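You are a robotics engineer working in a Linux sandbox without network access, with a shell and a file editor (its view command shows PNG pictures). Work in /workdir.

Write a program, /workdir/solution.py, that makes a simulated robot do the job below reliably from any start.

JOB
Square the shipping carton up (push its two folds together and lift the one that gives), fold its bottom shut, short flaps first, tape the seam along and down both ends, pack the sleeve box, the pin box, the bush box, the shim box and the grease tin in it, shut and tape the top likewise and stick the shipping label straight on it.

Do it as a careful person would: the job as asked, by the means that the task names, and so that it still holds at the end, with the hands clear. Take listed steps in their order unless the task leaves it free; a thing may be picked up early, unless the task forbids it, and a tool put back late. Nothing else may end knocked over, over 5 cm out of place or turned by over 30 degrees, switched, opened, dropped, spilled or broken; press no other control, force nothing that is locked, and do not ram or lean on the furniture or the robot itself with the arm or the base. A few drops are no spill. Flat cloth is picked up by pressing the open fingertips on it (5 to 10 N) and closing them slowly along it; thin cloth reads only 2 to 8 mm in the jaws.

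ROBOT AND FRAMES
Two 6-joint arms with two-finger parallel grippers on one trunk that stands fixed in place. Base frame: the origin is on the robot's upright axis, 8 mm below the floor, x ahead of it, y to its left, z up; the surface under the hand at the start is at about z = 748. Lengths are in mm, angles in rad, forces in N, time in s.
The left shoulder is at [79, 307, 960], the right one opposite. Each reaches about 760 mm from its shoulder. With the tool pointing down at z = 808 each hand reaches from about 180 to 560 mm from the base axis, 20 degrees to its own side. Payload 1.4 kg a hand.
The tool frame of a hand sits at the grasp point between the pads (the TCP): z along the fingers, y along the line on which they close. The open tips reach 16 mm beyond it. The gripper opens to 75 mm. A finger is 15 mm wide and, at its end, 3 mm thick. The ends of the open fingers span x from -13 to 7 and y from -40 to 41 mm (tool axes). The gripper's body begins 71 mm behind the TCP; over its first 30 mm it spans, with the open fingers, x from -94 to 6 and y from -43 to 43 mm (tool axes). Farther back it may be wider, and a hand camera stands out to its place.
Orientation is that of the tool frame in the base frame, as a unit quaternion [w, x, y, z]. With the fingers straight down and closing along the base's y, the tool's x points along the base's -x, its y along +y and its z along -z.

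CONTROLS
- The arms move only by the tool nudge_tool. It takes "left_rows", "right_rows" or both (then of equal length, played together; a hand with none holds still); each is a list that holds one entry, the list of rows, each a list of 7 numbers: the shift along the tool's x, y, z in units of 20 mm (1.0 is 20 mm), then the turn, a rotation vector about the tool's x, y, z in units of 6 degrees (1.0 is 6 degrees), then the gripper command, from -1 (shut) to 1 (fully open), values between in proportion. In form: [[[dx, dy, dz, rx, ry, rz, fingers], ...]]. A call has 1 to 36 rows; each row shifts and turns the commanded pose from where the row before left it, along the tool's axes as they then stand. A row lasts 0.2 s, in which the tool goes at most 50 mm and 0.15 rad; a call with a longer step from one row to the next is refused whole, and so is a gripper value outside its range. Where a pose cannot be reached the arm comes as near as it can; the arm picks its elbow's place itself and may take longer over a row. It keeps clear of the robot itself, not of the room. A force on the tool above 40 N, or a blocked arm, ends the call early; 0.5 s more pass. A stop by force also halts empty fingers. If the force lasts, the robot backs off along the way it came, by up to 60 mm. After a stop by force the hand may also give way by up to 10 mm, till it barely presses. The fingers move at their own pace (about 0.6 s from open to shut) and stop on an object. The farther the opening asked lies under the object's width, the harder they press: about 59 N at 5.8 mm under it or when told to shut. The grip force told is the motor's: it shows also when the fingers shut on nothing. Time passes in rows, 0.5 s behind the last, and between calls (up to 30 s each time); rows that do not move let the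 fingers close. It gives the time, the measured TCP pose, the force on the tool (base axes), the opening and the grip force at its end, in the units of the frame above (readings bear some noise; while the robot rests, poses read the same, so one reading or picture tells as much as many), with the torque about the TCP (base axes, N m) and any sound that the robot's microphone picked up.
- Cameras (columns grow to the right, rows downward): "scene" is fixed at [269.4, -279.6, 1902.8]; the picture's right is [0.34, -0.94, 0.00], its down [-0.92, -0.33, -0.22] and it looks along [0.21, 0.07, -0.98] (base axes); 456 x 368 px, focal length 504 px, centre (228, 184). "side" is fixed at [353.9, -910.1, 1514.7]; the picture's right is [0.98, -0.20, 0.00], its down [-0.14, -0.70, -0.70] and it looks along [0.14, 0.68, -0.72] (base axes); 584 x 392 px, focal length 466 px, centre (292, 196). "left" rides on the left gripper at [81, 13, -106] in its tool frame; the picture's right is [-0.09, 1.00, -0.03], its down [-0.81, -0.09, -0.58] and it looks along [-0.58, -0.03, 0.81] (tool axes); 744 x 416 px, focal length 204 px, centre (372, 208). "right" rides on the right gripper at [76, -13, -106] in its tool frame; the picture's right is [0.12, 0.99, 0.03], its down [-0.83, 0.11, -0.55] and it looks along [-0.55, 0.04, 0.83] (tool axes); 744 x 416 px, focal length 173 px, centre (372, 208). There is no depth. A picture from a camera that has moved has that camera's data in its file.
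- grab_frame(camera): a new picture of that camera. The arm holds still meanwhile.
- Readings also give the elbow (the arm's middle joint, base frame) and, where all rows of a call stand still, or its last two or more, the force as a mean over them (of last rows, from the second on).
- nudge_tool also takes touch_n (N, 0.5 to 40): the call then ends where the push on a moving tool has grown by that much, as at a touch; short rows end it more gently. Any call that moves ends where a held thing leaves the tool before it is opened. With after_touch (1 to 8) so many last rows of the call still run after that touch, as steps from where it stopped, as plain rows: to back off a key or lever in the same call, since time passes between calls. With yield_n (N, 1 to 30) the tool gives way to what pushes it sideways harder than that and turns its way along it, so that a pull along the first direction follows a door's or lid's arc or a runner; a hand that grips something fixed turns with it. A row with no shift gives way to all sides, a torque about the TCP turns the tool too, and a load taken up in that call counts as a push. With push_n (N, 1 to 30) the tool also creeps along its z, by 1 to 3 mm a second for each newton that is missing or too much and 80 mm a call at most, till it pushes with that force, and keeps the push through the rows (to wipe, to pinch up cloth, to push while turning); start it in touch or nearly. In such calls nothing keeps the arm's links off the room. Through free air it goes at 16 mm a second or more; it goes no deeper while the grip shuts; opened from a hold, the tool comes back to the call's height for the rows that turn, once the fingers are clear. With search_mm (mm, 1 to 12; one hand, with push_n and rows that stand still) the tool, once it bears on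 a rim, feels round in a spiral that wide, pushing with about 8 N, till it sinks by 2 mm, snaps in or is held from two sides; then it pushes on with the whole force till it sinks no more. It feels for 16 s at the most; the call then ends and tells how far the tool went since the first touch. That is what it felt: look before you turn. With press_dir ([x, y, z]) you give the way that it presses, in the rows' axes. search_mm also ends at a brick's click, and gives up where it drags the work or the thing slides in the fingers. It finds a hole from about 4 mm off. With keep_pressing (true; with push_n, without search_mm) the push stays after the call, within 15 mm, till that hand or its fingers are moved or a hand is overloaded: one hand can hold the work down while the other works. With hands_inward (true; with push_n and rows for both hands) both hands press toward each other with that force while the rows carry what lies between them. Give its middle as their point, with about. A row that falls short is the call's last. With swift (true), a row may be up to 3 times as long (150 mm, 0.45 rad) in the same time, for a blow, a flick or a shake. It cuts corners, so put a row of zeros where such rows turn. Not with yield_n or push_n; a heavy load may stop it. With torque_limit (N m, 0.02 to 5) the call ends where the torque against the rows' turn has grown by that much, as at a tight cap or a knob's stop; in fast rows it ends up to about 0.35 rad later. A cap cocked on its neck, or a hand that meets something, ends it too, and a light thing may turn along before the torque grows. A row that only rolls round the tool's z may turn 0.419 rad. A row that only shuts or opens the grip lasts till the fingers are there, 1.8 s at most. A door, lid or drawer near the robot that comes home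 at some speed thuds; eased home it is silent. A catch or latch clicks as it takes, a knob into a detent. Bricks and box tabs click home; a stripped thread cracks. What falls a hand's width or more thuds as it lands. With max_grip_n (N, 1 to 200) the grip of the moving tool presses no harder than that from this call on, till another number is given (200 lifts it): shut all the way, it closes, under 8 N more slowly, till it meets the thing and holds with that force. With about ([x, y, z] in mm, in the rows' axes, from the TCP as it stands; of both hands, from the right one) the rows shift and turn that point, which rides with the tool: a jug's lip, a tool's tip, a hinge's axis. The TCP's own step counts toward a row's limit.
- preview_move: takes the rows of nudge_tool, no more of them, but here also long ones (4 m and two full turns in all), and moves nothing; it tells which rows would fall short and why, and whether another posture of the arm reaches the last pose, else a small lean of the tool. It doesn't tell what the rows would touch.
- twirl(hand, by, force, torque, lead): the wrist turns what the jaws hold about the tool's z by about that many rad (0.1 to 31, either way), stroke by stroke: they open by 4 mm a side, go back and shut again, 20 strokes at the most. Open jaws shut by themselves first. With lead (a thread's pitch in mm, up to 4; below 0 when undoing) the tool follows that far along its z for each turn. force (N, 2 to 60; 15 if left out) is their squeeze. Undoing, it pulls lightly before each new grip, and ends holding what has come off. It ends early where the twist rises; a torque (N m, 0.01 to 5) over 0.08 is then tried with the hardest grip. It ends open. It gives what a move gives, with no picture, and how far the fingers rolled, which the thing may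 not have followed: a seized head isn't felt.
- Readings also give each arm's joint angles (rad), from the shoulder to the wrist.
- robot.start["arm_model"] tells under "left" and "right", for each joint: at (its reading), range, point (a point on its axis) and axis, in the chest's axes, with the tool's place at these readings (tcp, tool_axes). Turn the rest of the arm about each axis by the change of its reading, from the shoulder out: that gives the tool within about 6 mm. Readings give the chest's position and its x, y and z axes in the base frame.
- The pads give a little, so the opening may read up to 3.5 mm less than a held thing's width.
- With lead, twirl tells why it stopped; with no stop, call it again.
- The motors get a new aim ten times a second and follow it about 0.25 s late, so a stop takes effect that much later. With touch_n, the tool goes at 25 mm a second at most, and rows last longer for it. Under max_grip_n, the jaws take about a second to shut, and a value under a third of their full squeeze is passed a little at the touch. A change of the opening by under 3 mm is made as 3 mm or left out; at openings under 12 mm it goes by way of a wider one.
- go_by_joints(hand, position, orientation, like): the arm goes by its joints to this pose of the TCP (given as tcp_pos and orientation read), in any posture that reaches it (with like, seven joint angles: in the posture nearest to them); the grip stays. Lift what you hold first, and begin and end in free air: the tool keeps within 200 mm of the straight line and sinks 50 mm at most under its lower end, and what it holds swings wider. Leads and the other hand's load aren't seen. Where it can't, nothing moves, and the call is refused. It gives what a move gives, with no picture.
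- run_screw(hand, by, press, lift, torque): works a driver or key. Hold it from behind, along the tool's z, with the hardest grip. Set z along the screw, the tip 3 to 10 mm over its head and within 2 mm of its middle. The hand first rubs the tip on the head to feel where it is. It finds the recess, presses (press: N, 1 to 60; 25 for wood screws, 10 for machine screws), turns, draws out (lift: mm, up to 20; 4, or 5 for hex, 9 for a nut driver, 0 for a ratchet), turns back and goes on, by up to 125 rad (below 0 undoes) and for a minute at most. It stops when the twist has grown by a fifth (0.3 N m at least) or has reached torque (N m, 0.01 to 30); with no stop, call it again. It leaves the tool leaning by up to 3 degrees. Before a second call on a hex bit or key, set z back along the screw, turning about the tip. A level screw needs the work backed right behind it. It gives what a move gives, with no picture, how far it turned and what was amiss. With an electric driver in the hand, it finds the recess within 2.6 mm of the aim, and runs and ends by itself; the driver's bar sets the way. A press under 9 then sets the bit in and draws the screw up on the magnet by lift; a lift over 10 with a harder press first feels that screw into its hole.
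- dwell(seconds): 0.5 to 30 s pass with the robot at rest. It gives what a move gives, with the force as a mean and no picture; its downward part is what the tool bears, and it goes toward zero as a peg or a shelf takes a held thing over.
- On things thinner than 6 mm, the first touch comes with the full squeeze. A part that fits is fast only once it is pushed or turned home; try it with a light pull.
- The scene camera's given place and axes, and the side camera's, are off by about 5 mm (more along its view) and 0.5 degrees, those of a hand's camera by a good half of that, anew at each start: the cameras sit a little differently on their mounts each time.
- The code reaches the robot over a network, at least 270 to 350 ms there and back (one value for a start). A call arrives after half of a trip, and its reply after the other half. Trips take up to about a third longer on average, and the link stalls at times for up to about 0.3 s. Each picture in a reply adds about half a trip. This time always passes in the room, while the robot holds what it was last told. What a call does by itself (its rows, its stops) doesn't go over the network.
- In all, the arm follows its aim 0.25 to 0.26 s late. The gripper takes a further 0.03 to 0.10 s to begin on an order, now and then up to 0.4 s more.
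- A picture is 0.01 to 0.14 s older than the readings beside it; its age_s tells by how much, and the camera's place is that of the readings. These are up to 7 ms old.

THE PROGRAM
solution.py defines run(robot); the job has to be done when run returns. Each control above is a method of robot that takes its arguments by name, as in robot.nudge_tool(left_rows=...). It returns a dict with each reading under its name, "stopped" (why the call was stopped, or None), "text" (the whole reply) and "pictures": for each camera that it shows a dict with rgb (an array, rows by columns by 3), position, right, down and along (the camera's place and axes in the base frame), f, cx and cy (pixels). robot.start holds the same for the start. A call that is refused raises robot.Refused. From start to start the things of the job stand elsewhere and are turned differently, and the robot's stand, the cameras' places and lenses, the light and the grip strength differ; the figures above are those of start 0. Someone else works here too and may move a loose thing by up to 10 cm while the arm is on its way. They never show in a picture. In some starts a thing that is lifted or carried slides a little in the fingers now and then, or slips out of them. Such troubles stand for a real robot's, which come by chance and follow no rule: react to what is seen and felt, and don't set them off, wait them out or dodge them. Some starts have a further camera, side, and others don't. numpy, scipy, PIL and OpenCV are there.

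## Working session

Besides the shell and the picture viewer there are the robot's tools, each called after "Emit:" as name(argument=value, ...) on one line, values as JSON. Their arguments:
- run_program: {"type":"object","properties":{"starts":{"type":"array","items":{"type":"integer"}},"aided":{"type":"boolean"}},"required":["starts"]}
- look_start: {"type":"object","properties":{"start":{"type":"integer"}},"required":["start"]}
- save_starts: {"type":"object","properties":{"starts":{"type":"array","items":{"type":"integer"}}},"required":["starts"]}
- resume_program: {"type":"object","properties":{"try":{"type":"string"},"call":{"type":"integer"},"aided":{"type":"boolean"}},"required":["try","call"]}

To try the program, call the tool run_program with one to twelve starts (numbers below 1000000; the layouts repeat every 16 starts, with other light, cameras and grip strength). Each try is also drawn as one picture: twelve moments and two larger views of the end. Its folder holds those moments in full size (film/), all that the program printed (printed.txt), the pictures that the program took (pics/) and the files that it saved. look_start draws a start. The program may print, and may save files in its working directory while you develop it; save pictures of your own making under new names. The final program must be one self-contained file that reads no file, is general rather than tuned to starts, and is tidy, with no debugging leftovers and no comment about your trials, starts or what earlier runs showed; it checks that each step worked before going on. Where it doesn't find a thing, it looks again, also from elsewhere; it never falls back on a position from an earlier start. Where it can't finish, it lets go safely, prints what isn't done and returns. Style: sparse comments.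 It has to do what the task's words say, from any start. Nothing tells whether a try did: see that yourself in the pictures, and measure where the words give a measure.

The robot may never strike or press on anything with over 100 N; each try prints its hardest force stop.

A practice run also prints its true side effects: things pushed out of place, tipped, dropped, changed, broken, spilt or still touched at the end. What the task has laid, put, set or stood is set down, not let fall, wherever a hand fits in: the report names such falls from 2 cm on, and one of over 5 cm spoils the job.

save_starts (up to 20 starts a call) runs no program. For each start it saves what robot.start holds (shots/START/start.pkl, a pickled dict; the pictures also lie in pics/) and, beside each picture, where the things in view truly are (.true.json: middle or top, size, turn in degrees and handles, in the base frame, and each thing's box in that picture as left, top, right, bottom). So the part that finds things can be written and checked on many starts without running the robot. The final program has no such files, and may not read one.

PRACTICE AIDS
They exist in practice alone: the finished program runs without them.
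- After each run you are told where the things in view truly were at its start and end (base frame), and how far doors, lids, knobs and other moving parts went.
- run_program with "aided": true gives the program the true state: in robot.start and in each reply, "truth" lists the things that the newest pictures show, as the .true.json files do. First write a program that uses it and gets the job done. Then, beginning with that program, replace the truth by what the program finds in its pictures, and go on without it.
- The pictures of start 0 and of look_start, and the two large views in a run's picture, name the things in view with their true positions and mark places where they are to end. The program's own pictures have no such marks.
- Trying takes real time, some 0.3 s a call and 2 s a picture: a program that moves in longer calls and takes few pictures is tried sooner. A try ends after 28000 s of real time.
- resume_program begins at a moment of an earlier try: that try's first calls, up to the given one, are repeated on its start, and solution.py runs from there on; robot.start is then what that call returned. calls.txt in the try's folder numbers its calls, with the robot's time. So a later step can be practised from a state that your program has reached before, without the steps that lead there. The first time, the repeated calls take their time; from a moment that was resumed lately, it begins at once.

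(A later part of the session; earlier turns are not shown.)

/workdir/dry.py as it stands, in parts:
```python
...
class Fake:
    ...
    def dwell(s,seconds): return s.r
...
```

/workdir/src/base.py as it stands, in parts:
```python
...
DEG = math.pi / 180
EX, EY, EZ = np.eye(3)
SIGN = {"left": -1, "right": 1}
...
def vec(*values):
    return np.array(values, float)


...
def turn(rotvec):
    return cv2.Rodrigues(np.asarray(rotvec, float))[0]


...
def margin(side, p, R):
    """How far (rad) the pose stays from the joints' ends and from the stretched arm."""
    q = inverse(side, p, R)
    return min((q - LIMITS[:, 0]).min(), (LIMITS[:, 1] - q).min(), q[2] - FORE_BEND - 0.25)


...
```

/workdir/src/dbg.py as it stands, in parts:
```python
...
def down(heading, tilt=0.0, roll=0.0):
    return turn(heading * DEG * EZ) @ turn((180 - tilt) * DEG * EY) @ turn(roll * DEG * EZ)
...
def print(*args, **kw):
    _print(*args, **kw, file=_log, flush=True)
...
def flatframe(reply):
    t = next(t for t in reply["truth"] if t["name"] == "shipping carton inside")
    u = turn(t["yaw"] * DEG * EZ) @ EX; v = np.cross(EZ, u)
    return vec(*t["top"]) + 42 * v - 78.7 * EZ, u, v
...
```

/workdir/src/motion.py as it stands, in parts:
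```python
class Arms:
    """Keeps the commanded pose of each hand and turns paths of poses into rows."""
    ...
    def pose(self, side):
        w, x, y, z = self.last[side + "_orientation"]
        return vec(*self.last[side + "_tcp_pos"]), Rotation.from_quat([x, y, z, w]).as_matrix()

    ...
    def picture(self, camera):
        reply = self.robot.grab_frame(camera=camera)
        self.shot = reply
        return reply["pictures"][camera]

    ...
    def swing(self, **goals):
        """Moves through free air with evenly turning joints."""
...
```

```bash
cd /workdir && ls && cat src/base.py src/motion.py src/dbg.py
```

```text
__pycache__
build.py
dry.py
exp
lg
mont.py
pics
runs
shots
solution.py
src
start0
v
import math

import cv2
import numpy as np
from scipy import ndimage
from scipy.optimize import least_squares
from scipy.spatial.transform import Rotation

DEG = math.pi / 180
EX, EY, EZ = np.eye(3)
SIGN = {"left": -1, "right": 1}
LIMITS = np.array([[-2.583, 3.019], [-1.535, 2.059], [0.035, 3.054],
                   [-1.535, 1.535], [0.035, 3.106], [-2.059, 2.059]])
UPPER, FORE, FORE_BEND, WRIST = 264.0, 252.24, 0.2401, 74.0
HAND = np.array([44.0, 0.0, 166.3])
STIFFNESS = np.array([80.0, 80.0, 80.0, 10.0, 10.0, 10.0])


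class Failure(Exception):
    pass


def vec(*values):
    return np.array(values, float)


def unit(v):
    return np.asarray(v, float) / np.linalg.norm(v)


def wrap(angle, period=2 * math.pi):
    return (angle + period / 2) % period - period / 2


def turn(rotvec):
    return cv2.Rodrigues(np.asarray(rotvec, float))[0]


def turn_of(R):
    return Rotation.from_matrix(R).as_rotvec()


def frame(z, x):
    z = unit(z)
    x = unit(x - (x @ z) * z)
    return np.column_stack([x, np.cross(z, x), z])


def arm_points(side, q):
    s = SIGN[side]
    radial = vec(math.cos(q[0]), s * math.sin(q[0]), 0)
    points = [vec(60, -300 * s, 960) + 20 * radial]
    for length, a in ((UPPER, q[1]), (FORE, q[1] + q[2] - FORE_BEND), (WRIST, q[1] + q[2] + q[3])):
        points.append(points[-1] + length * (math.sin(a) * radial + math.cos(a) * EZ))
    return points


def forward(side, q):
    s = SIGN[side]
    R = (turn(s * q[0] * EZ) @ turn((q[1] + q[2] + q[3]) * EY)
         @ turn(s * (q[4] - math.pi / 2) * EX) @ turn(s * q[5] * EZ))
    return arm_points(side, q)[-1] + R @ HAND, R


def inverse(side, p, R):
    s = SIGN[side]
    w = p - R @ HAND - (60, -300 * s, 960)
    heading = math.atan2(w[1], w[0])
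    c, n = math.cos(heading), math.sin(heading)
    M = np.array([[c, n, 0], [-n, c, 0], [0, 0, 1]]) @ R
    pitch = math.atan2(M[0, 2], M[2, 2]) % (2 * math.pi)
    lean = -math.asin(max(-1, min(1, M[1, 2])))
    roll = math.atan2(M[1, 0], M[1, 1])
    r = math.hypot(w[0], w[1]) - 20 - WRIST * math.sin(pitch)
    h = w[2] - WRIST * math.cos(pitch)
    cosine = (r * r + h * h - UPPER ** 2 - FORE ** 2) / (2 * UPPER * FORE)
    bend = math.acos(max(-1, cosine)) if cosine < 1 else 3 * (1 - cosine)
    shoulder = math.atan2(r, h) - math.atan2(FORE * math.sin(bend), UPPER + FORE * math.cos(bend))
    elbow = bend + FORE_BEND
    return vec(s * heading, shoulder, elbow, pitch - shoulder - elbow, math.pi / 2 + s * lean, s * roll)


def margin(side, p, R):
    """How far (rad) the pose stays from the joints' ends and from the stretched arm."""
    q = inverse(side, p, R)
    return min((q - LIMITS[:, 0]).min(), (LIMITS[:, 1] - q).min(), q[2] - FORE_BEND - 0.25)


def jacobian(side, q, point=None):
    """Shift (mm) of a point that rides with the tool, and the tool's turn, for each joint's turn."""
    s = SIGN[side]
    p, R = forward(side, q)
    shoulder, elbow, wrist, hand = arm_points(side, q)
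    across = vec(-s * math.sin(q[0]), math.cos(q[0]), 0)
    axes = np.array([s * EZ, across, across, across, s * np.cross(across, hand - wrist) / WRIST, s * R[:, 2]])
    origins = np.array([(60, -300 * s, 960), shoulder, elbow, wrist, hand, hand])
    return np.vstack([np.cross(axes, (p if point is None else point) - origins).T, axes.T])


def loaded(side, p, R, force):
    """The pose to command so that the soft arm, standing at p and R, exerts this force."""
    q = inverse(side, p, R)
    return forward(side, q + jacobian(side, q)[:3].T @ force / 1000 / STIFFNESS)
class Arms:
    """Keeps the commanded pose of each hand and turns paths of poses into rows."""

    def __init__(self, robot):
        self.robot = robot
        self.last = robot.start
        self.aim = {s: self.pose(s) for s in SIGN}
        self.opening = {s: self.gap(s) if self.last[s + "_grip_force"] < 3 else 0.0 for s in SIGN}

    def pose(self, side):
        w, x, y, z = self.last[side + "_orientation"]
        return vec(*self.last[side + "_tcp_pos"]), Rotation.from_quat([x, y, z, w]).as_matrix()

    def joints(self, side):
        return np.delete(vec(*self.last[side + "_joint angles"]), 2)

    def gap(self, side):
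        return self.last[side + "_finger_gap"]

    def force(self, side):
        return vec(*self.last.get(side + "_mean force", self.last[side + "_ft_force"]))

    def picture(self, camera):
        reply = self.robot.grab_frame(camera=camera)
        self.shot = reply
        return reply["pictures"][camera]

    def play(self, tracks, **options):
        """Plays equally long lists of (position, rotation, opening); gives the reason of a stop."""
        count = len(next(iter(tracks.values())))
        for first in range(0, count, 36):
            rows = {}
            for side, track in tracks.items():
                p, R = self.aim[side]
                part = []
                for p2, R2, opening in track[first:first + 36]:
                    part.append([*map(float, R.T @ (p2 - p) / 20), *map(float, turn_of(R.T @ R2) / (6 * DEG)),
                                 float(np.clip(opening / 37.5 - 1, -1, 1))])
                    p, R = p2, R2
                    self.opening[side] = opening
                self.aim[side] = (p, R)
                rows[side + "_rows"] = [part]
            self.last = self.robot.nudge_tool(**rows, **options)
            if self.last["stopped"]:
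                for side in tracks:
                    self.aim[side] = self.pose(side)
                return self.last["stopped"]
        return None

    def move(self, speed=200, spin=0.7, rest=0, **request):
        """Moves through lists of waypoints (position, rotation[, opening]) given as left= and right=."""
        paths = {s: request.pop(s) for s in SIGN if s in request}
        paths = {s: [path] if isinstance(path, tuple) else path for s, path in paths.items()}
        tracks = {s: [] for s in paths}
        here = {s: (*self.aim[s], self.opening[s]) for s in paths}
        for k in range(max(map(len, paths.values()))):
            goal = {s: (*path[min(k, len(path) - 1)], here[s][2])[:3] for s, path in paths.items()}
            twist = {s: turn_of(here[s][1].T @ goal[s][1]) for s in paths}
            seconds = max(max(np.linalg.norm(goal[s][0] - here[s][0]) / speed, np.linalg.norm(twist[s]) / spin)
                          for s in paths)
            count = max(1, math.ceil(seconds / 0.2 - 1e-6))
            for s in paths:
                for t in np.arange(1, count + 1) / count:
                    tracks[s].append((here[s][0] + t * (goal[s][0] - here[s][0]),
                                      here[s][1] @ turn(t * twist[s]), goal[s][2]))
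            here = goal
        for s in paths:
            tracks[s] += [tracks[s][-1]] * rest
        return self.play(tracks, **request)

    def go(self, side, *path, **options):
        return self.move(**{side: list(path)}, **options)

    def grip(self, side, opening, **options):
        return self.go(side, (*self.aim[side], opening), **options)

    def swing(self, **goals):
        """Moves through free air with evenly turning joints."""
        tracks = {}
        for count in range(2, 120):
            fits = True
            for side, goal in goals.items():
                a, b = inverse(side, *self.aim[side]), inverse(side, *goal[:2])
                poses = [forward(side, a + t * (b - a)) for t in np.linspace(0, 1, count + 1)]
                fits = fits and all(np.linalg.norm(p2 - p) < 48 and np.linalg.norm(turn_of(R.T @ R2)) < 0.145
                                    for (p, R), (p2, R2) in zip(poses, poses[1:]))
                tracks[side] = [(*pose, (*goal, self.opening[side])[2]) for pose in poses[1:]]
            if fits:
                break
        return self.play(tracks)
import pickle, os, time
np.set_printoptions(precision=1, suppress=True, linewidth=200)
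_count = [0]
_pic0 = Arms.picture
def _pic(self, camera, name=""):
    p = _pic0(self, camera)
    _count[0] += 1
    os.makedirs("d", exist_ok=True)
    r = {k: v for k, v in self.shot.items() if k not in ("text",)}
    r["aim"] = dict(self.aim); r["pose"] = {s: self.pose(s) for s in SIGN}; r["last"] = {k: v for k, v in self.last.items() if k not in ("pictures", "truth", "text")}
    pickle.dump(r, open(f"d/{_count[0]:03d}_{camera}{name and '_' + name}.pkl", "wb"))
    return p
Arms.picture = _pic
def truth(a, name):
    for t in a.shot.get("truth", []):
        if t["name"] == name:
            return t
def state(a, side, tag=""):
    p, R = a.pose(side)
    print(f"{a.last['time_s']:.0f}s {tag} {side[0]} p", p, "lag", a.aim[side][0] - p, "rot", turn_of(a.aim[side][1] @ R.T) / DEG, "F", a.force(side), "M", a.last[side + "_moment"], "gap", a.gap(side), a.last["stopped"] or "")
def down(heading, tilt=0.0, roll=0.0):
    return turn(heading * DEG * EZ) @ turn((180 - tilt) * DEG * EY) @ turn(roll * DEG * EZ)
def lookpose(target, dist, R):
    cam = vec(*target) - dist * (R @ vec(-0.25, 0, 0.97))
    return cam - R @ vec(82, 0, -110), R
def settle(a, side, p, R, n=2):
    for _ in range(n):
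        p1, R1 = a.pose(side)
        pa, Ra = a.aim[side]
        a.go(side, (pa + 0.8 * (p - p1), turn(0.8 * turn_of(R @ R1.T)) @ Ra))
def carton(a, tag="", reply=None):
    th = {t["name"].replace("shipping carton", "").strip(): t for t in (reply or a.last).get("truth", []) if "shipping carton" in t["name"]}
    s = " ".join("".join(w[0] if w != "back" else "k" for w in n.split()) + f"={t['now']:.0f}" for n, t in sorted(th.items(), key=lambda kv: kv[0].split()[::-1]) if "now" in t)
    b = th.get("")
    print("   ", tag, s, b and (b["centre"], b["yaw"], b["tilt"]), "in", th.get("inside", {}).get("top"))
_print = print
_log = open("log.txt", "w")
def print(*args, **kw):
    _print(*args, **kw, file=_log, flush=True)
def brief(a, side, tag=""):
    print(tag, side[0], np.round(a.pose(side)[0]), "F", a.force(side), a.last["stopped"] or "")
def ang(a, *names):
    th = {"".join(w[0] if w != "back" else "k" for w in t["name"].split()[2:]): t for t in a.last.get("truth", []) if "shipping carton" in t["name"]}
    if "kw" in th: th["w"] = {"now": 180 - th["kw"]["now"]}
    for n in ("lw", "rw"):
        if n in th: th["w"] = th[n]
    return " ".join(f"{n}={th[n]['now']:.1f}" if n in th else f"{n}=?" for n in names) + " in " + str([int(v) for v in th["i"]["top"]] + [int(th["i"]["yaw"])] if "i" in th else "") + (f" tilt {th['']['tilt']}" if "" in th else "")
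def shift(a, speed=60, rest=2, **d):
    return a.move(speed=speed, rest=rest, **{s: (a.aim[s][0] + v, a.aim[s][1]) for s, v in d.items()})
def flatframe(reply):
    t = next(t for t in reply["truth"] if t["name"] == "shipping carton inside")
    u = turn(t["yaw"] * DEG * EZ) @ EX; v = np.cross(EZ, u)
    return vec(*t["top"]) + 42 * v - 78.7 * EZ, u, v
def servo(a, n=6, tol=0.6, **goals):
    for _ in range(n):
        if all(abs(a.pose(s)[0][2] - g[0][2]) < tol and np.linalg.norm(a.pose(s)[0] - g[0]) < 3 for s, g in goals.items()): break
        a.move(**{s: (a.aim[s][0] + 1.0 * (p - a.pose(s)[0]), turn(0.7 * turn_of(R @ a.pose(s)[1].T)) @ a.aim[s][1]) for s, (p, R) in goals.items()})
```

```bash
cd /workdir && ls exp runs shots start0 start0/pics v && cat build.py lg dry.py mont.py && cat exp/fric.py
```

```text
exp:
fric.py
hand.py
look1.py
look2.py
sq1.py
sq2.py
sq3.py

runs:
002_start6
003_start6
004_start6
005_start1
006_start7
007_start5
008_start7
009_start5
010_start6
011_start6
012_start13
013_start6
014_start4
014_start8

shots:
0
1
10
11
12
13
14
15
2
3
4
5
6
7
8
9

start0:
pics

start0/pics:
000_left.json
000_left.png
000_right.json
000_right.png
000_scene.json
000_scene.png
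000_side.json
000_side.png

v:
all_scene.png
all_side.png
m.png
m2.png
s0_left.png
s0_right.png
s0_scene.png
s0_side.png
#!/usr/bin/env python3
import sys
parts=[open(f).read().strip('\n') for f in sys.argv[1:]]
open('/workdir/solution.py','w').write('\n\n\n'.join(parts)+'\n')
import py_compile; py_compile.compile('/workdir/solution.py',doraise=True)
#!/bin/bash
d=$(ls -d /workdir/runs/* | sort -t/ -k4 -n | tail -1); [ -n "$1" ] && d=$(ls -d /workdir/runs/$(printf %03d $1)_*); cat $d/log.txt
#!/usr/bin/env python3
"""dry.py START: runs solution.py on an ideal kinematic robot, reports poses out of reach."""
import sys,os,pickle,json,glob,traceback
os.makedirs('/tmp/dry',exist_ok=True);os.chdir('/tmp/dry')
G={};exec(compile(open('/workdir/solution.py').read(),'solution.py','exec'),G);np=G['np']
class Fake:
    class Refused(Exception): pass
    def __init__(s,i):
        if os.path.exists('/workdir/'+i):
            r=pickle.load(open('/workdir/'+i,'rb'));s.start=dict(r['last'],truth=r.get('truth',[]),pictures=pickle.load(open('/workdir/shots/0/start.pkl','rb'))['pictures'])
        else:
            s.start=pickle.load(open(f'/workdir/shots/{i}/start.pkl','rb'))
            s.start['truth']=list({t['name']:t for f in glob.glob(f'/workdir/shots/{i}/pics/*.true.json') for t in json.load(open(f))['things']}.values())
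        s.r=dict(s.start);a=G['Arms'](s);s.p={k:a.pose(k) for k in G['SIGN']};s.seen=set();s.n=0
    def nudge_tool(s,**k):
        s.r=dict(s.r);s.n+=1
        for side in G['SIGN']:
            if side+'_rows' not in k: continue
            p,R=s.p[side];worst=(9,)
            for row in k[side+'_rows'][0]:
                assert np.linalg.norm(row[:3])*20<=50 and np.linalg.norm(row[3:6])*6*np.pi/180<=.15
                p=p+R@row[:3]*20;R=R@G['turn'](np.array(row[3:6])*6*np.pi/180)
                worst=min(worst,(G['margin'](side,p,R),list(np.round(p)),list(np.round(G['inverse'](side,p,R),2))))
            if worst[0]<0:
                ln=[f'{f.name}:{f.lineno}' for f in traceback.extract_stack() if f.filename=='solution.py'][:-1]
                if tuple(ln) not in s.seen: print('REACH',side,round(worst[0],2),np.array(worst[1]),np.array2string(np.array(worst[2]),precision=2),*ln)
                s.seen.add(tuple(ln))
            s.p[side]=p,R;x,y,z,w=G['Rotation'].from_matrix(R).as_quat();n=len(k[side+'_rows'][0])
            s.r.update({side+'_tcp_pos':list(p),side+'_orientation':[w,x,y,z],side+'_finger_gap':(row[6]+1)*37.5,side+'_joint angles':list(np.insert(G['inverse'](side,p,R),2,0))})
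        s.r['time_s']+=.9+.2*n
        return s.r
    def dwell(s,seconds): return s.r
    def grab_frame(s,camera): return {'pictures':{camera:s.start['pictures'][camera]},'truth':s.start['truth']}
f=Fake(sys.argv[1]);G['run'](f);print('dry ok',f.n,'calls',round(f.r['time_s']),'s')
#!/usr/bin/env python3
"""mont.py RUN pattern [cols] [scale] [x0 y0 x1 y1]: montage of saved pictures -> v/m.png"""
import sys,glob,pickle,cv2,numpy as np,os,re
run=sys.argv[1]
os.system('rm -f '+os.environ.get('OUT','/workdir/v/m.png'))
run=sorted(glob.glob('/workdir/runs/*'),key=lambda s:int(os.path.basename(s).split('_')[0]))[-1] if run=='last' else glob.glob(f'/workdir/runs/{int(run):03d}_*')[0]
fs=[f for f in sorted(glob.glob(run+'/d/*.pkl')) if re.search(sys.argv[2],os.path.basename(f))]
cols=int(sys.argv[3]) if len(sys.argv)>3 else 2
sc=float(sys.argv[4]) if len(sys.argv)>4 else 1
ims=[]
for f in fs:
    r=pickle.load(open(f,'rb'));cam,p=next(iter(r['pictures'].items()));im=p['rgb']
    if len(sys.argv)>5:
        x0,y0,x1,y1=map(int,sys.argv[5:9]);im=im[y0:y1,x0:x1]
    if cam in('left','right') and os.environ.get('FLIP','1')=='1': im=im[::-1,::-1]
    im=cv2.resize(np.ascontiguousarray(im[:,:,::-1]),None,fx=sc,fy=sc,interpolation=cv2.INTER_CUBIC if sc>1 else cv2.INTER_AREA)
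    g=float(os.environ.get('GAMMA',1))
    if g!=1: im=(255*(im/255)**g).astype(np.uint8)
    cv2.putText(im,os.path.basename(f)[:-4],(3,12),0,0.45,(0,255,255),1)
    ims.append(im)
h=max(i.shape[0] for i in ims);w=max(i.shape[1] for i in ims)
ims=[np.pad(i,((0,h-i.shape[0]),(0,w-i.shape[1]),(0,0))) for i in ims]
while len(ims)%cols: ims.append(np.zeros_like(ims[0]))
cv2.imwrite(os.environ.get('OUT','/workdir/v/m.png'),np.vstack([np.hstack(ims[i:i+cols]) for i in range(0,len(ims),cols)]))
print(run,len(fs))
def run(robot):
    a = Arms(robot)
    rng = np.random.default_rng(1)
    data = []
    for k in range(60):
        goals = {}
        for s in SIGN:
            while True:
                if k % 3:
                    q = inverse(s, *a.aim[s]) + rng.normal(size=6) * (0.05 if k % 3 == 1 else 0.015)
                    p, R = forward(s, q)
                else:
                    p = vec(rng.uniform(260, 560), -SIGN[s] * rng.uniform(170, 420), rng.uniform(900, 1000))
                    R = turn(rng.uniform(-30, 30) * DEG * EX) @ down(0, rng.uniform(0, 70), rng.uniform(-80, 80))
                if margin(s, p, R) > 0.05 and p[2] > 880: break
            goals[s] = p, R
        a.swing(**goals)
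        first = {s: a.joints(s) for s in SIGN}
        a.last = robot.dwell(seconds=0.5)
        data.append({s: (inverse(s, *a.aim[s]), first[s], inverse(s, *a.pose(s)), a.joints(s), a.force(s), a.last[s + "_moment"]) for s in SIGN})
    pickle.dump(data, open("fric.pkl", "wb"))
```

View /workdir/v/s0_side.png

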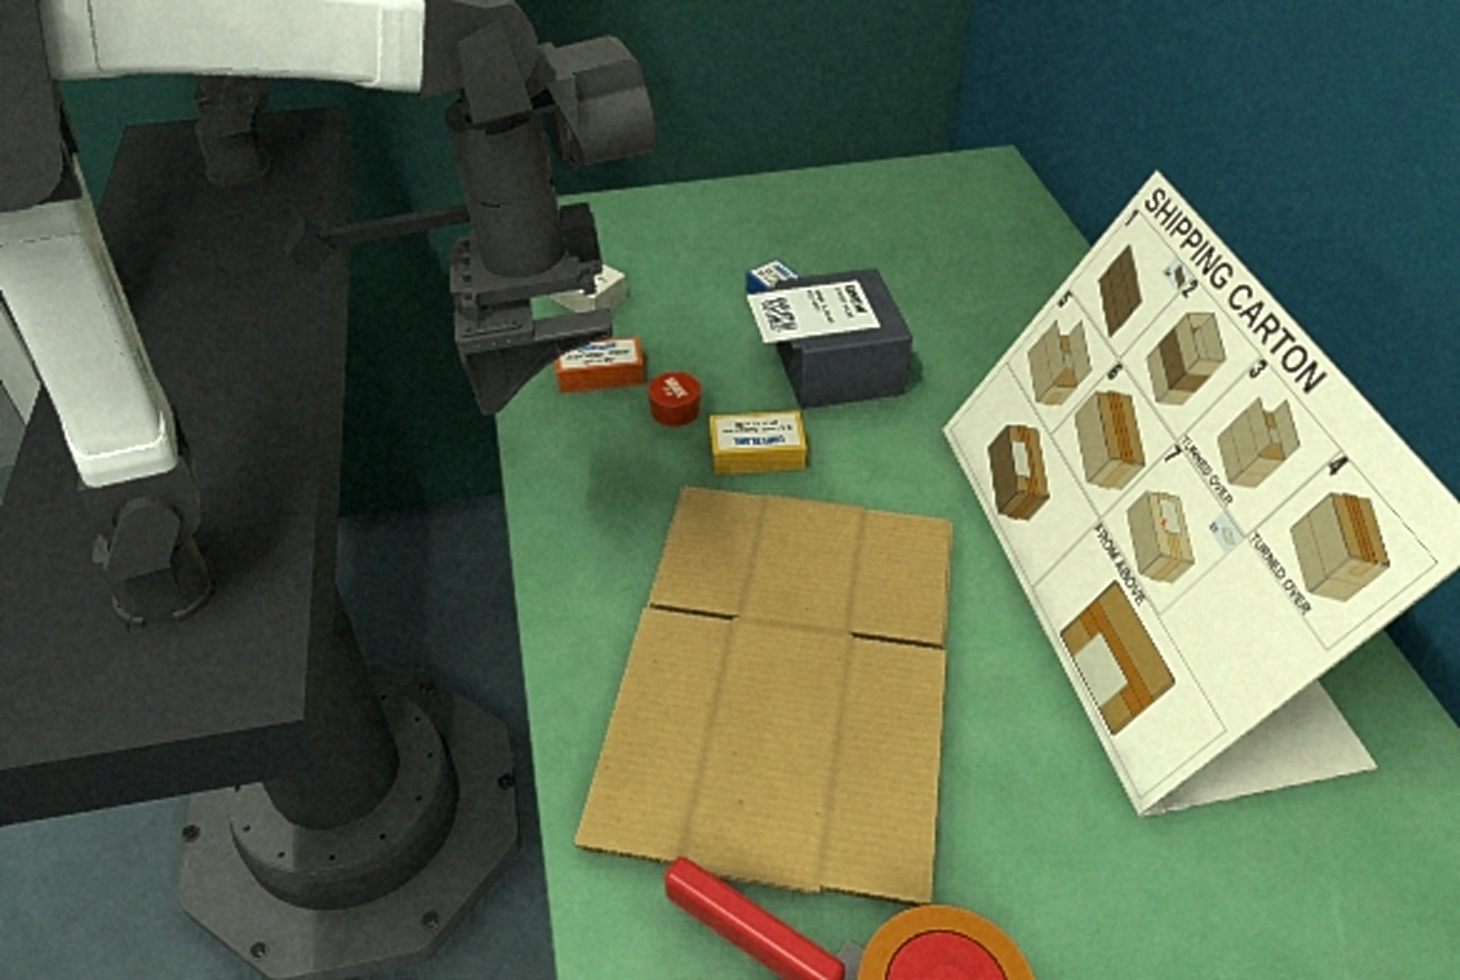

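```bash
cd /workdir && cat exp/sq2.py exp/sq3.py && ./lg 11 && ./lg 8 && python3 -c "
import json
d=json.load(open('shots/6/pics/000_side.true.json'))
print({k:v for k,v in d.items() if k!='things'})
for t in d['things']: print(t)
"
```

```text
def run(robot):
    a = Arms(robot)
    c, u, v = flatframe(robot.start)
    hd = math.degrees(math.atan2(v[1], v[0]))
    tip = vec(2, 0, 16)
    Rl = turn(-42 * DEG * v) @ down(hd, 3)
    Rr = turn(30 * DEG * v) @ down(hd + 4, 14)
    pl = c - 120 * u + 2 * EZ - Rl @ tip
    pr = c + 272 * u + 2 * EZ - Rr @ tip
    print(margin("left", pl, Rl), margin("right", pr, Rr))
    a.swing(left=(pl + 100 * EZ, Rl, 0), right=(pr + 60 * EZ - 20 * v, Rr, 0))
    a.move(left=(pl + 15 * EZ, Rl), right=(pr + 15 * EZ, Rr))
    settle(a, "left", pl + 15 * EZ, Rl); settle(a, "right", pr + 15 * EZ, Rr)
    shift(a, left=-19 * EZ, right=-19 * EZ); brief(a, "left", pl); brief(a, "right", pr)
    pl[2] = a.pose("left")[0][2]; pr[2] = a.pose("right")[0][2]
    for h in (2, 5, 7.5):
        p = pr + h * EZ - (8 * u if h > 2 else 0)
        a.move(right=(p, Rr), left=loaded("left", pl, Rl, -3 * EZ)); settle(a, "right", p, Rr, 4)
        for k in range(4):
            settle(a, "right", p - (k + 1) * 6 * u, Rr, 1)
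        brief(a, "right", f"h{h} " + ang(a, "w"))
        p = a.pose("right")[0]
        for F, up in ((8, 0), (16, 8), (24, 16), (32, 24), (32, 45)):
            a.move(right=loaded("right", p + up * EZ, Rr, -F * u + F * up / 370 * EZ), left=loaded("left", pl, Rl, F * u - 4 * EZ), speed=80, rest=4)
            brief(a, "right", f"{F} " + ang(a, "w"))
            if a.last["stopped"]: return
        brief(a, "left"); a.picture("right"); a.picture("left")
        if "w=2." not in ang(a, "w"): return
        a.move(right=loaded("right", p, Rr, -3 * u), left=loaded("left", pl, Rl, 3 * u - 4 * EZ), speed=120)
def run(robot):
    a = Arms(robot)
    c, u, v = flatframe(robot.start)
    hd = math.degrees(math.atan2(v[1], v[0]))
    R = down(hd, 15); p = c + 75 * u + 28 * EZ
    a.swing(right=(p + 40 * EZ, R, 75), left=(vec(300, 50, 930), down(-40, 20), 0))
    a.go("right", loaded("right", p, R, -5 * EZ), speed=60); brief(a, "right", ang(a, "w"))
    a.go("right", loaded("right", p + vec(-78, -8, 0), R, -5 * EZ), speed=60); brief(a, "right", ang(a, "w"))
    shift(a, right=70 * EZ)
    c, u, v = flatframe(a.last)
    hd = math.degrees(math.atan2(v[1], v[0]))
    tip = vec(2, 0, 16)
    Rl = turn(-40 * DEG * v) @ down(hd, 3)
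    Rr = turn(34 * DEG * v) @ down(hd, 10)
    pl = c - 122 * u + 2 * EZ - Rl @ tip
    pr = c + 272 * u + 2 * EZ - Rr @ tip
    print(margin("left", pl, Rl), margin("right", pr, Rr))
    a.swing(left=(pl + 60 * EZ, Rl, 0), right=(pr + 60 * EZ, Rr, 0))
    a.move(left=(pl + 15 * EZ, Rl), right=(pr + 15 * EZ, Rr))
    servo(a, left=(pl + 15 * EZ, Rl), right=(pr + 15 * EZ, Rr), tol=2)
    shift(a, left=-22 * EZ, right=-22 * EZ); brief(a, "left", pl); brief(a, "right", pr)
    zl = a.pose("left")[0][2]; zr = a.pose("right")[0][2]
    for hl, hr in ((3, 7), (4.5, 8.5), (1.5, 5.5), (6, 10)):
        c, u, v = flatframe(a.last)
        pl = c - 120 * u - Rl @ tip; pr = c + 270 * u - Rr @ tip
        pl[2] = zl + hl; pr[2] = zr + hr
        a.move(left=(pl + 15 * EZ, Rl), right=(pr + 10 * EZ, Rr))
        for k in range(6):
            servo(a, left=(pl + 4 * k * u, Rl), right=(pr - 4 * k * u, Rr), n=5 if k == 0 else 2)
            if a.force("left") @ u < -6 and a.force("right") @ u > 6: break
        pl = a.pose("left")[0]; pr = a.pose("right")[0]
        print("heights", pl[2] - zl, pr[2] - zr, k, ang(a, "w"))
        a.picture("right"); a.picture("left")
        for F, up in ((16, 0), (24, 8), (32, 16), (32, 30)):
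            a.move(right=loaded("right", pr + up * EZ, Rr, -F * u + F * up / 370 * EZ), left=loaded("left", pl, Rl, F * u - 1 * EZ), speed=80, rest=4)
            brief(a, "right", f"{F} " + ang(a, "w"))
            if a.last["stopped"] or "w=2." not in ang(a, "w"):
                a.picture("side"); return
        brief(a, "left")
        a.move(right=loaded("right", pr, Rr, -3 * u), left=loaded("left", pl, Rl, 3 * u), speed=120)
0.9361047120388252 -0.2835886185445382
[488.8  37.3 761.3] l [489.  36. 768.] F [-4.   3.6  6.5] 
[ 557.1 -367.9  763.1] r [ 551. -368.  767.] F [ 4.6 -3.6  4.7] 
h2 w=2.0 in [468, -92, 826, -79] tilt 0 r [ 552. -353.  768.] F [ 7.3 -8.9  4.7] 
8 w=2.0 in [468, -81, 827, -81] tilt 0 r [ 539. -343.  769.] F [ 8.2 -8.5 -1.8] 
16 w=2.0 in [468, -79, 829, -81] tilt 1 r [ 535. -340.  778.] F [  6.7 -14.4  -2.3] 
24 w=2.0 in [468, -77, 832, -81] tilt 3 r [ 534. -336.  786.] F [  4.6 -20.7  -1.7] 
32 w=2.0 in [467, -72, 837, -82] tilt 5 r [ 531. -331.  804.] F [  3.3 -26.9  -0.4] 
32 w=2.0 in [464, -61, 848, -82] tilt 12 r [ 528. -325.  847.] F [  3.8 -27.2   3.5] 
 l [488.  27. 772.] F [-3.5 26.6  1.9] 
h5 w=2.0 in [473, -81, 827, -80] tilt 0 r [ 551. -344.  769.] F [ 5.5 -4.1 -0.8] 
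8 w=2.0 in [471, -80, 827, -81] tilt 0 r [ 541. -341.  770.] F [ 10.1 -10.3  -1.9] 
16 w=2.0 in [470, -79, 828, -82] tilt 1 r [ 537. -338.  773.] F [  1.2 -14.4  -2.6] 
24 w=2.0 in [469, -74, 833, -82] tilt 3 r [ 535. -333.  791.] F [  1.5 -20.5  -1.4] 
32 w=2.0 in [468, -70, 838, -82] tilt 6 r [ 533. -328.  808.] F [  2.  -27.2   0.5] 
32 w=2.0 in [466, -61, 848, -82] tilt 12 r [ 531. -323.  845.] F [  2.6 -27.3   2.8] 
 l [488.  28. 773.] F [-4.5 27.1  2.4] 
h7.5 w=2.0 in [473, -80, 827, -80] tilt 0 r [ 551. -343.  769.] F [ 9.5 -6.6 -0.4] 
8 w=2.0 in [471, -79, 827, -81] tilt 0 r [ 540. -341.  769.] F [ 10.2 -10.   -1.9] 
16 w=2.0 in [470, -77, 829, -82] tilt 1 r [ 536. -337.  776.] F [  7.2 -15.8  -2.1] 
24 w=2.0 in [470, -75, 831, -82] tilt 3 r [ 535. -333.  785.] F [  1.9 -21.   -2.2] 
32 w=2.0 in [469, -71, 837, -82] tilt 6 r [ 533. -328.  805.] F [  4.5 -27.7  -0.4] 
32 w=2.0 in [467, -61, 848, -82] tilt 12 r [ 530. -322.  845.] F [  0.6 -27.    2.9] 
 l [488.  28. 772.] F [-4.9 27.2  2.4] 
 l [418. -42. 736.] F [-2.7  4.3  7.2] 
 r [ 420. -454.  750.] F [-3.3  0.3  4.4] 
 r [ 420. -454.  751.] F [-1.3 -0.4  3. ] 
w=2 in [378, -172, 809, -89] tilt 0 r [ 420. -439.  746.] F [ 2.  -2.8  1.6] 
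w=2 in [378, -172, 809, -89] tilt 0 r [ 421. -433.  746.] F [ 3.4 -5.2  1.5] 
w=2 in [377, -164, 809, -89] tilt 0 r [ 423. -425.  746.] F [ 3.1 -6.1  1.6] 
4 w=2 in [377, -164, 809, -89] tilt 0 r [ 422. -425.  747.] F [ 4.3 -6.  -2.4] 
8 w=2 in [378, -162, 812, -88] tilt 2 r [ 424. -424.  758.] F [ 3.7 -4.8 -3. ] 
12 w=2 in [378, -160, 815, -88] tilt 3 r [ 424. -424.  766.] F [ 2.2 -4.8 -2.8] 
20 w=2 in [377, -156, 820, -89] tilt 6 r [ 422. -422.  785.] F [ 0.3 -4.7 -2.7] 
40 w=2 in [379, -143, 833, -88] tilt 14 r [ 430. -410.  835.] F [-0.1 -6.9 -1.5] 
60 w=2 in [388, -122, 842, -87] tilt 20 r [ 440. -387.  873.] F [  0.4 -10.2   0.6] 
75 w=2 in [395, -109, 848, -86] tilt 25 r [ 452. -369.  897.] F [  1.1 -14.2   3.5] 
90 w=2 in [400, -99, 851, -84] tilt 28 r [ 463. -354.  914.] F [  1.3 -18.5   7.2] 
75 w=2 in [397, -100, 850, -86] tilt 27 r [ 450. -360.  909.] F [-0.1 -9.1  5.3] 
60 w=2 in [394, -106, 845, -89] tilt 23 r [ 437. -373.  886.] F [-0.2 -5.4  3.5] 
45 w=2 in [391, -114, 839, -91] tilt 18 r [ 428. -386.  859.] F [ 0.5 -1.9  1.9] 
70 w=2 in [396, -107, 845, -88] tilt 23 r [ 444. -370.  887.] F [  0.6 -12.3   1.9] 
90 w=2 in [401, -96, 851, -84] tilt 27 r [ 464. -350.  912.] F [  2.1 -18.8   6.9] 
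105 w=2 in [407, -93, 854, -78] tilt 31 r [ 492. -335.  928.] F [  4.2 -21.7  10.7] 
90 w=2 in [403, -93, 853, -82] tilt 29 r [ 472. -344.  922.] F [  2.7 -12.9   7.9] 
75 w=2 in [399, -97, 850, -86] tilt 26 r [ 451. -357.  907.] F [ 0.1 -9.1  5.5] 
60 w=2 in [395, -103, 845, -89] tilt 22 r [ 437. -370.  886.] F [ 0.3 -5.   3.6] 
{'time_s': 0.0}
{'name': 'shipping carton', 'centre': [510.0, -92.0, 750.0], 'size': [220.0, 96.0, 4.0], 'yaw': -80.0, 'tilt': 0, 'foot_top_z': [748.0, 751.0]}
{'name': 'sleeve box', 'centre': [406.0, 142.0, 762.0], 'size': [87.0, 53.0, 28.0], 'yaw': -83.0, 'tilt': 0, 'foot_top_z': [748.0, 776.0], 'box': [184, 164, 220, 201]}
{'name': 'shipping carton inside', 'top': [469.0, -99.0, 826.0], 'size': [208.0, 138.0], 'yaw': -80.0}
{'name': 'pin box', 'centre': [507.0, 183.0, 762.0], 'size': [87.0, 44.0, 28.0], 'yaw': 64.0, 'tilt': 0, 'foot_top_z': [748.0, 776.0], 'box': [226, 147, 250, 178]}
{'name': 'bush box', 'centre': [390.0, 277.0, 764.0], 'size': [67.0, 53.0, 32.0], 'yaw': 160.0, 'tilt': 0, 'foot_top_z': [748.0, 780.0], 'box': [168, 140, 198, 163]}
{'name': 'shim box', 'centre': [563.0, 117.0, 761.0], 'size': [61.0, 44.0, 26.0], 'yaw': 174.0, 'tilt': 0, 'foot_top_z': [748.0, 774.0], 'box': [254, 161, 284, 185]}
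{'name': 'grease tin', 'centre': [547.0, 291.0, 763.0], 'size': [52.0, 52.0, 31.0], 'yaw': 33.0, 'tilt': 0, 'foot_top_z': [748.0, 779.0], 'box': [230, 125, 250, 145]}
{'name': 'shipping label', 'centre': [667.0, 138.0, 823.0], 'size': [76.0, 114.0, 0.0], 'yaw': -92.0, 'tilt': 0, 'foot_top_z': [822.0, 824.0], 'box': [278, 124, 334, 151]}
{'name': 'shipping carton left bottom flap', 'centre': [423.0, -72.0, 756.0], 'handles': [[398.0, -101.0, 757.0]], 'moves': 'turns', 'axis': [0.18, -0.98, 0.03], 'pivot': [461.0, -65.0, 756.0], 'now': 0.0, 'shut_open': [90.0, 0.0], 'box': [205, 218, 272, 277]}
{'name': 'shipping carton front bottom flap', 'centre': [426.0, -107.0, 750.0], 'handles': [[390.0, -78.0, 750.0]], 'moves': 'turns', 'axis': [-0.18, 0.98, 0.0], 'pivot': [463.0, -100.0, 750.0], 'now': 0.0, 'shut_open': [90.0, 0.0], 'box': [204, 233, 269, 307]}
{'name': 'shipping carton left wall', 'centre': [504.0, -57.0, 756.0], 'moves': 'turns', 'axis': [-0.98, -0.18, 0.0], 'pivot': [518.0, -131.0, 757.0], 'now': 2.0, 'shut_open': [90.0, 0.0], 'box': [236, 202, 309, 261]}
{'name': 'shipping carton back bottom flap', 'centre': [453.0, -255.0, 759.0], 'handles': [[430.0, -295.0, 759.0]], 'moves': 'turns', 'axis': [0.18, -0.98, 0.0], 'pivot': [490.0, -248.0, 759.0], 'now': 0.0, 'shut_open': [90.0, 0.0], 'box': [237, 263, 338, 371]}
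{'name': 'shipping carton right bottom flap', 'centre': [463.0, -289.0, 752.0], 'handles': [[429.0, -270.0, 752.0]], 'moves': 'turns', 'axis': [-0.18, 0.98, -0.03], 'pivot': [501.0, -282.0, 752.0], 'now': -0.0, 'shut_open': [90.0, 0.0], 'box': [302, 348, 338, 371]}
{'name': 'shipping carton back wall', 'centre': [538.0, -239.0, 759.0], 'moves': 'turns', 'axis': [-0.98, -0.18, 0.0], 'pivot': [558.0, -347.0, 757.0], 'now': 178.0, 'shut_open': [90.0, 0.0], 'box': [270, 241, 384, 349]}
{'name': 'shipping carton left top flap', 'centre': [585.0, -42.0, 756.0], 'handles': [[614.0, -37.0, 756.0]], 'moves': 'turns', 'axis': [-0.18, 0.98, -0.03], 'pivot': [548.0, -49.0, 756.0], 'now': 0.0, 'shut_open': [90.0, 0.0], 'box': [273, 191, 338, 242]}
{'name': 'shipping carton front top flap', 'centre': [595.0, -76.0, 750.0], 'handles': [[625.0, -70.0, 750.0]], 'moves': 'turns', 'axis': [0.18, -0.98, 0.0], 'pivot': [558.0, -83.0, 750.0], 'now': 0.0, 'shut_open': [90.0, 0.0], 'box': [301, 191, 339, 242]}
```

```bash
cd /workdir && cat > exp/cal.py <<'EOF'
def run(robot):
    a = Arms(robot)
    c, u, v = flatframe(robot.start)
    corners = np.array([c + x * u + y * v for x in (-110, 260) for y in (-123, 123)])
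    rng = np.random.default_rng(2)
    home = {s: a.aim[s] for s in SIGN}
    mount = {}
    for s in SIGN:
        p, R = a.pose(s); k = robot.start["pictures"][s]
        mount[s] = R.T @ (vec(*k["position"]) - p), R.T @ np.array([k["right"], k["down"], k["along"]]).T, k["f"]
    for s in SIGN:
        o = "left" if s == "right" else "right"
        a.swing(**{o: (vec(200, -SIGN[o] * 560, 980), down(-SIGN[o] * 60, 10))})
        for k in range(26):
            for tries in range(200000):
                p = vec(rng.uniform(230, 620), rng.uniform(-520, 300), c[2] + rng.uniform(50, 260))
                hd = math.degrees(math.atan2(p[1] + 300 * SIGN[s], p[0] - 60))
                R = turn(hd * DEG * EZ) @ turn((180 - rng.uniform(-25, 70)) * DEG * EY) @ turn(rng.uniform(-50, 50) * DEG * EX) @ turn(rng.uniform(-100, 100) * DEG * EZ)
                if margin(s, p, R) < 0.08: continue
                cp, cR = p + R @ mount[s][0], R @ mount[s][1]
                if cp[2] < c[2] + 130 or cp[0] < 170: continue
                d = (corners - cp) @ cR
                if d[:, 2].min() < 50: continue
                px = d[:, :2] / d[:, 2:] * mount[s][2]
                if (np.abs(px) < (372, 208)).all(1).sum() >= 4 and np.linalg.norm(cp - corners.mean(0)) < 400: break
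            p0, R0 = a.aim[s]
            if p0[2] < c[2] + 160 or p[2] < c[2] + 160:
                a.swing(**{s: (vec(*p0[:2], max(p0[2], c[2] + 160)), R0)}) if margin(s, vec(*p0[:2], max(p0[2], c[2] + 160)), R0) > 0 else 0
            a.swing(**{s: (p, R, 0)})
            a.last = robot.dwell(seconds=0.5)
            a.picture(s)
EOF
./build.py src/base.py src/motion.py src/dbg.py exp/cal.py && time ./dry.py 7; python3 - <<'EOF'
import json,glob,numpy as np
acc={}
for i in range(16):
    th={t['name']:t for f in glob.glob(f'/workdir/shots/{i}/pics/*.true.json') for t in json.load(open(f))['things']}
    pts={}
    for n,t in th.items():
        if 'carton' in n:
            for k in ('centre','pivot'):
                if k in t: pts[n[16:]+' '+k]=np.array(t[k])
    if ' centre' not in pts or 'back wall pivot' not in pts: continue
    c=pts[' centre'];u=pts['back wall pivot']-c;u[2]=0;u/=np.linalg.norm(u);v=np.cross([0,0,1],u)
    for k,p in pts.items(): acc.setdefault(k,[]).append([(p-c)@u,(p-c)@v,(p-c)[2]])
for k in sorted(acc): print(k,np.round(np.mean(acc[k],0),1),np.round(np.std(acc[k],0),1),len(acc[k]))
EOF
```

```text
dry ok 98 calls 242 s
 centre [0. 0. 0.] [0. 0. 0.] 12
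back bottom flap centre [149.8 -86.2   9. ] [0.6 0.3 0. ] 12
back bottom flap pivot [149.9 -48.1   9. ] [0.4 0.4 0. ] 12
back top flap centre [150.   86.6   9. ] [0.3 0.2 0. ] 4
back top flap pivot [149.5  48.5   9. ] [0.3 0.4 0. ] 4
back wall centre [150.    0.2   9. ] [0.4 0.4 0. ] 12
back wall pivot [259.8   0.    7.1] [0.4 0.  0.3] 12
front bottom flap centre [ -0.  -86.1   0. ] [0.5 0.5 0. ] 12
front bottom flap pivot [ -0.2 -47.9   0. ] [0.4 0.4 0. ] 12
front top flap centre [ 0.  86.5  0. ] [0.3 0.5 0. ] 11
front top flap pivot [ 0.  48.3  0. ] [0.4 0.3 0. ] 11
left bottom flap centre [-35.1 -82.2   6.5] [0.3 0.4 0.5] 11
left bottom flap pivot [-35.1 -43.8   6.5] [0.4 0.4 0.5] 11
left top flap centre [-35.1  82.8   6.5] [0.4 0.4 0.5] 11
left top flap pivot [-35.1  44.4   6.5] [0.5 0.6 0.5] 11
left wall centre [-35.3   0.3   6.5] [0.3 0.4 0.5] 12
left wall pivot [39.9  0.1  7.3] [0.3 0.4 0.5] 12
right bottom flap centre [184.8 -82.6   2.5] [0.2 0.1 0.5] 4
right bottom flap pivot [185.  -44.4   2.5] [0.2 0.3 0.5] 4
right wall centre [185.   -0.2   3. ] [0.2 0.  0. ] 3
right wall pivot [109.7   0.4   2. ] [0.5 0.1 0. ] 3
real	0m1.056s
user	0m1.062s
sys	0m0.106s
```

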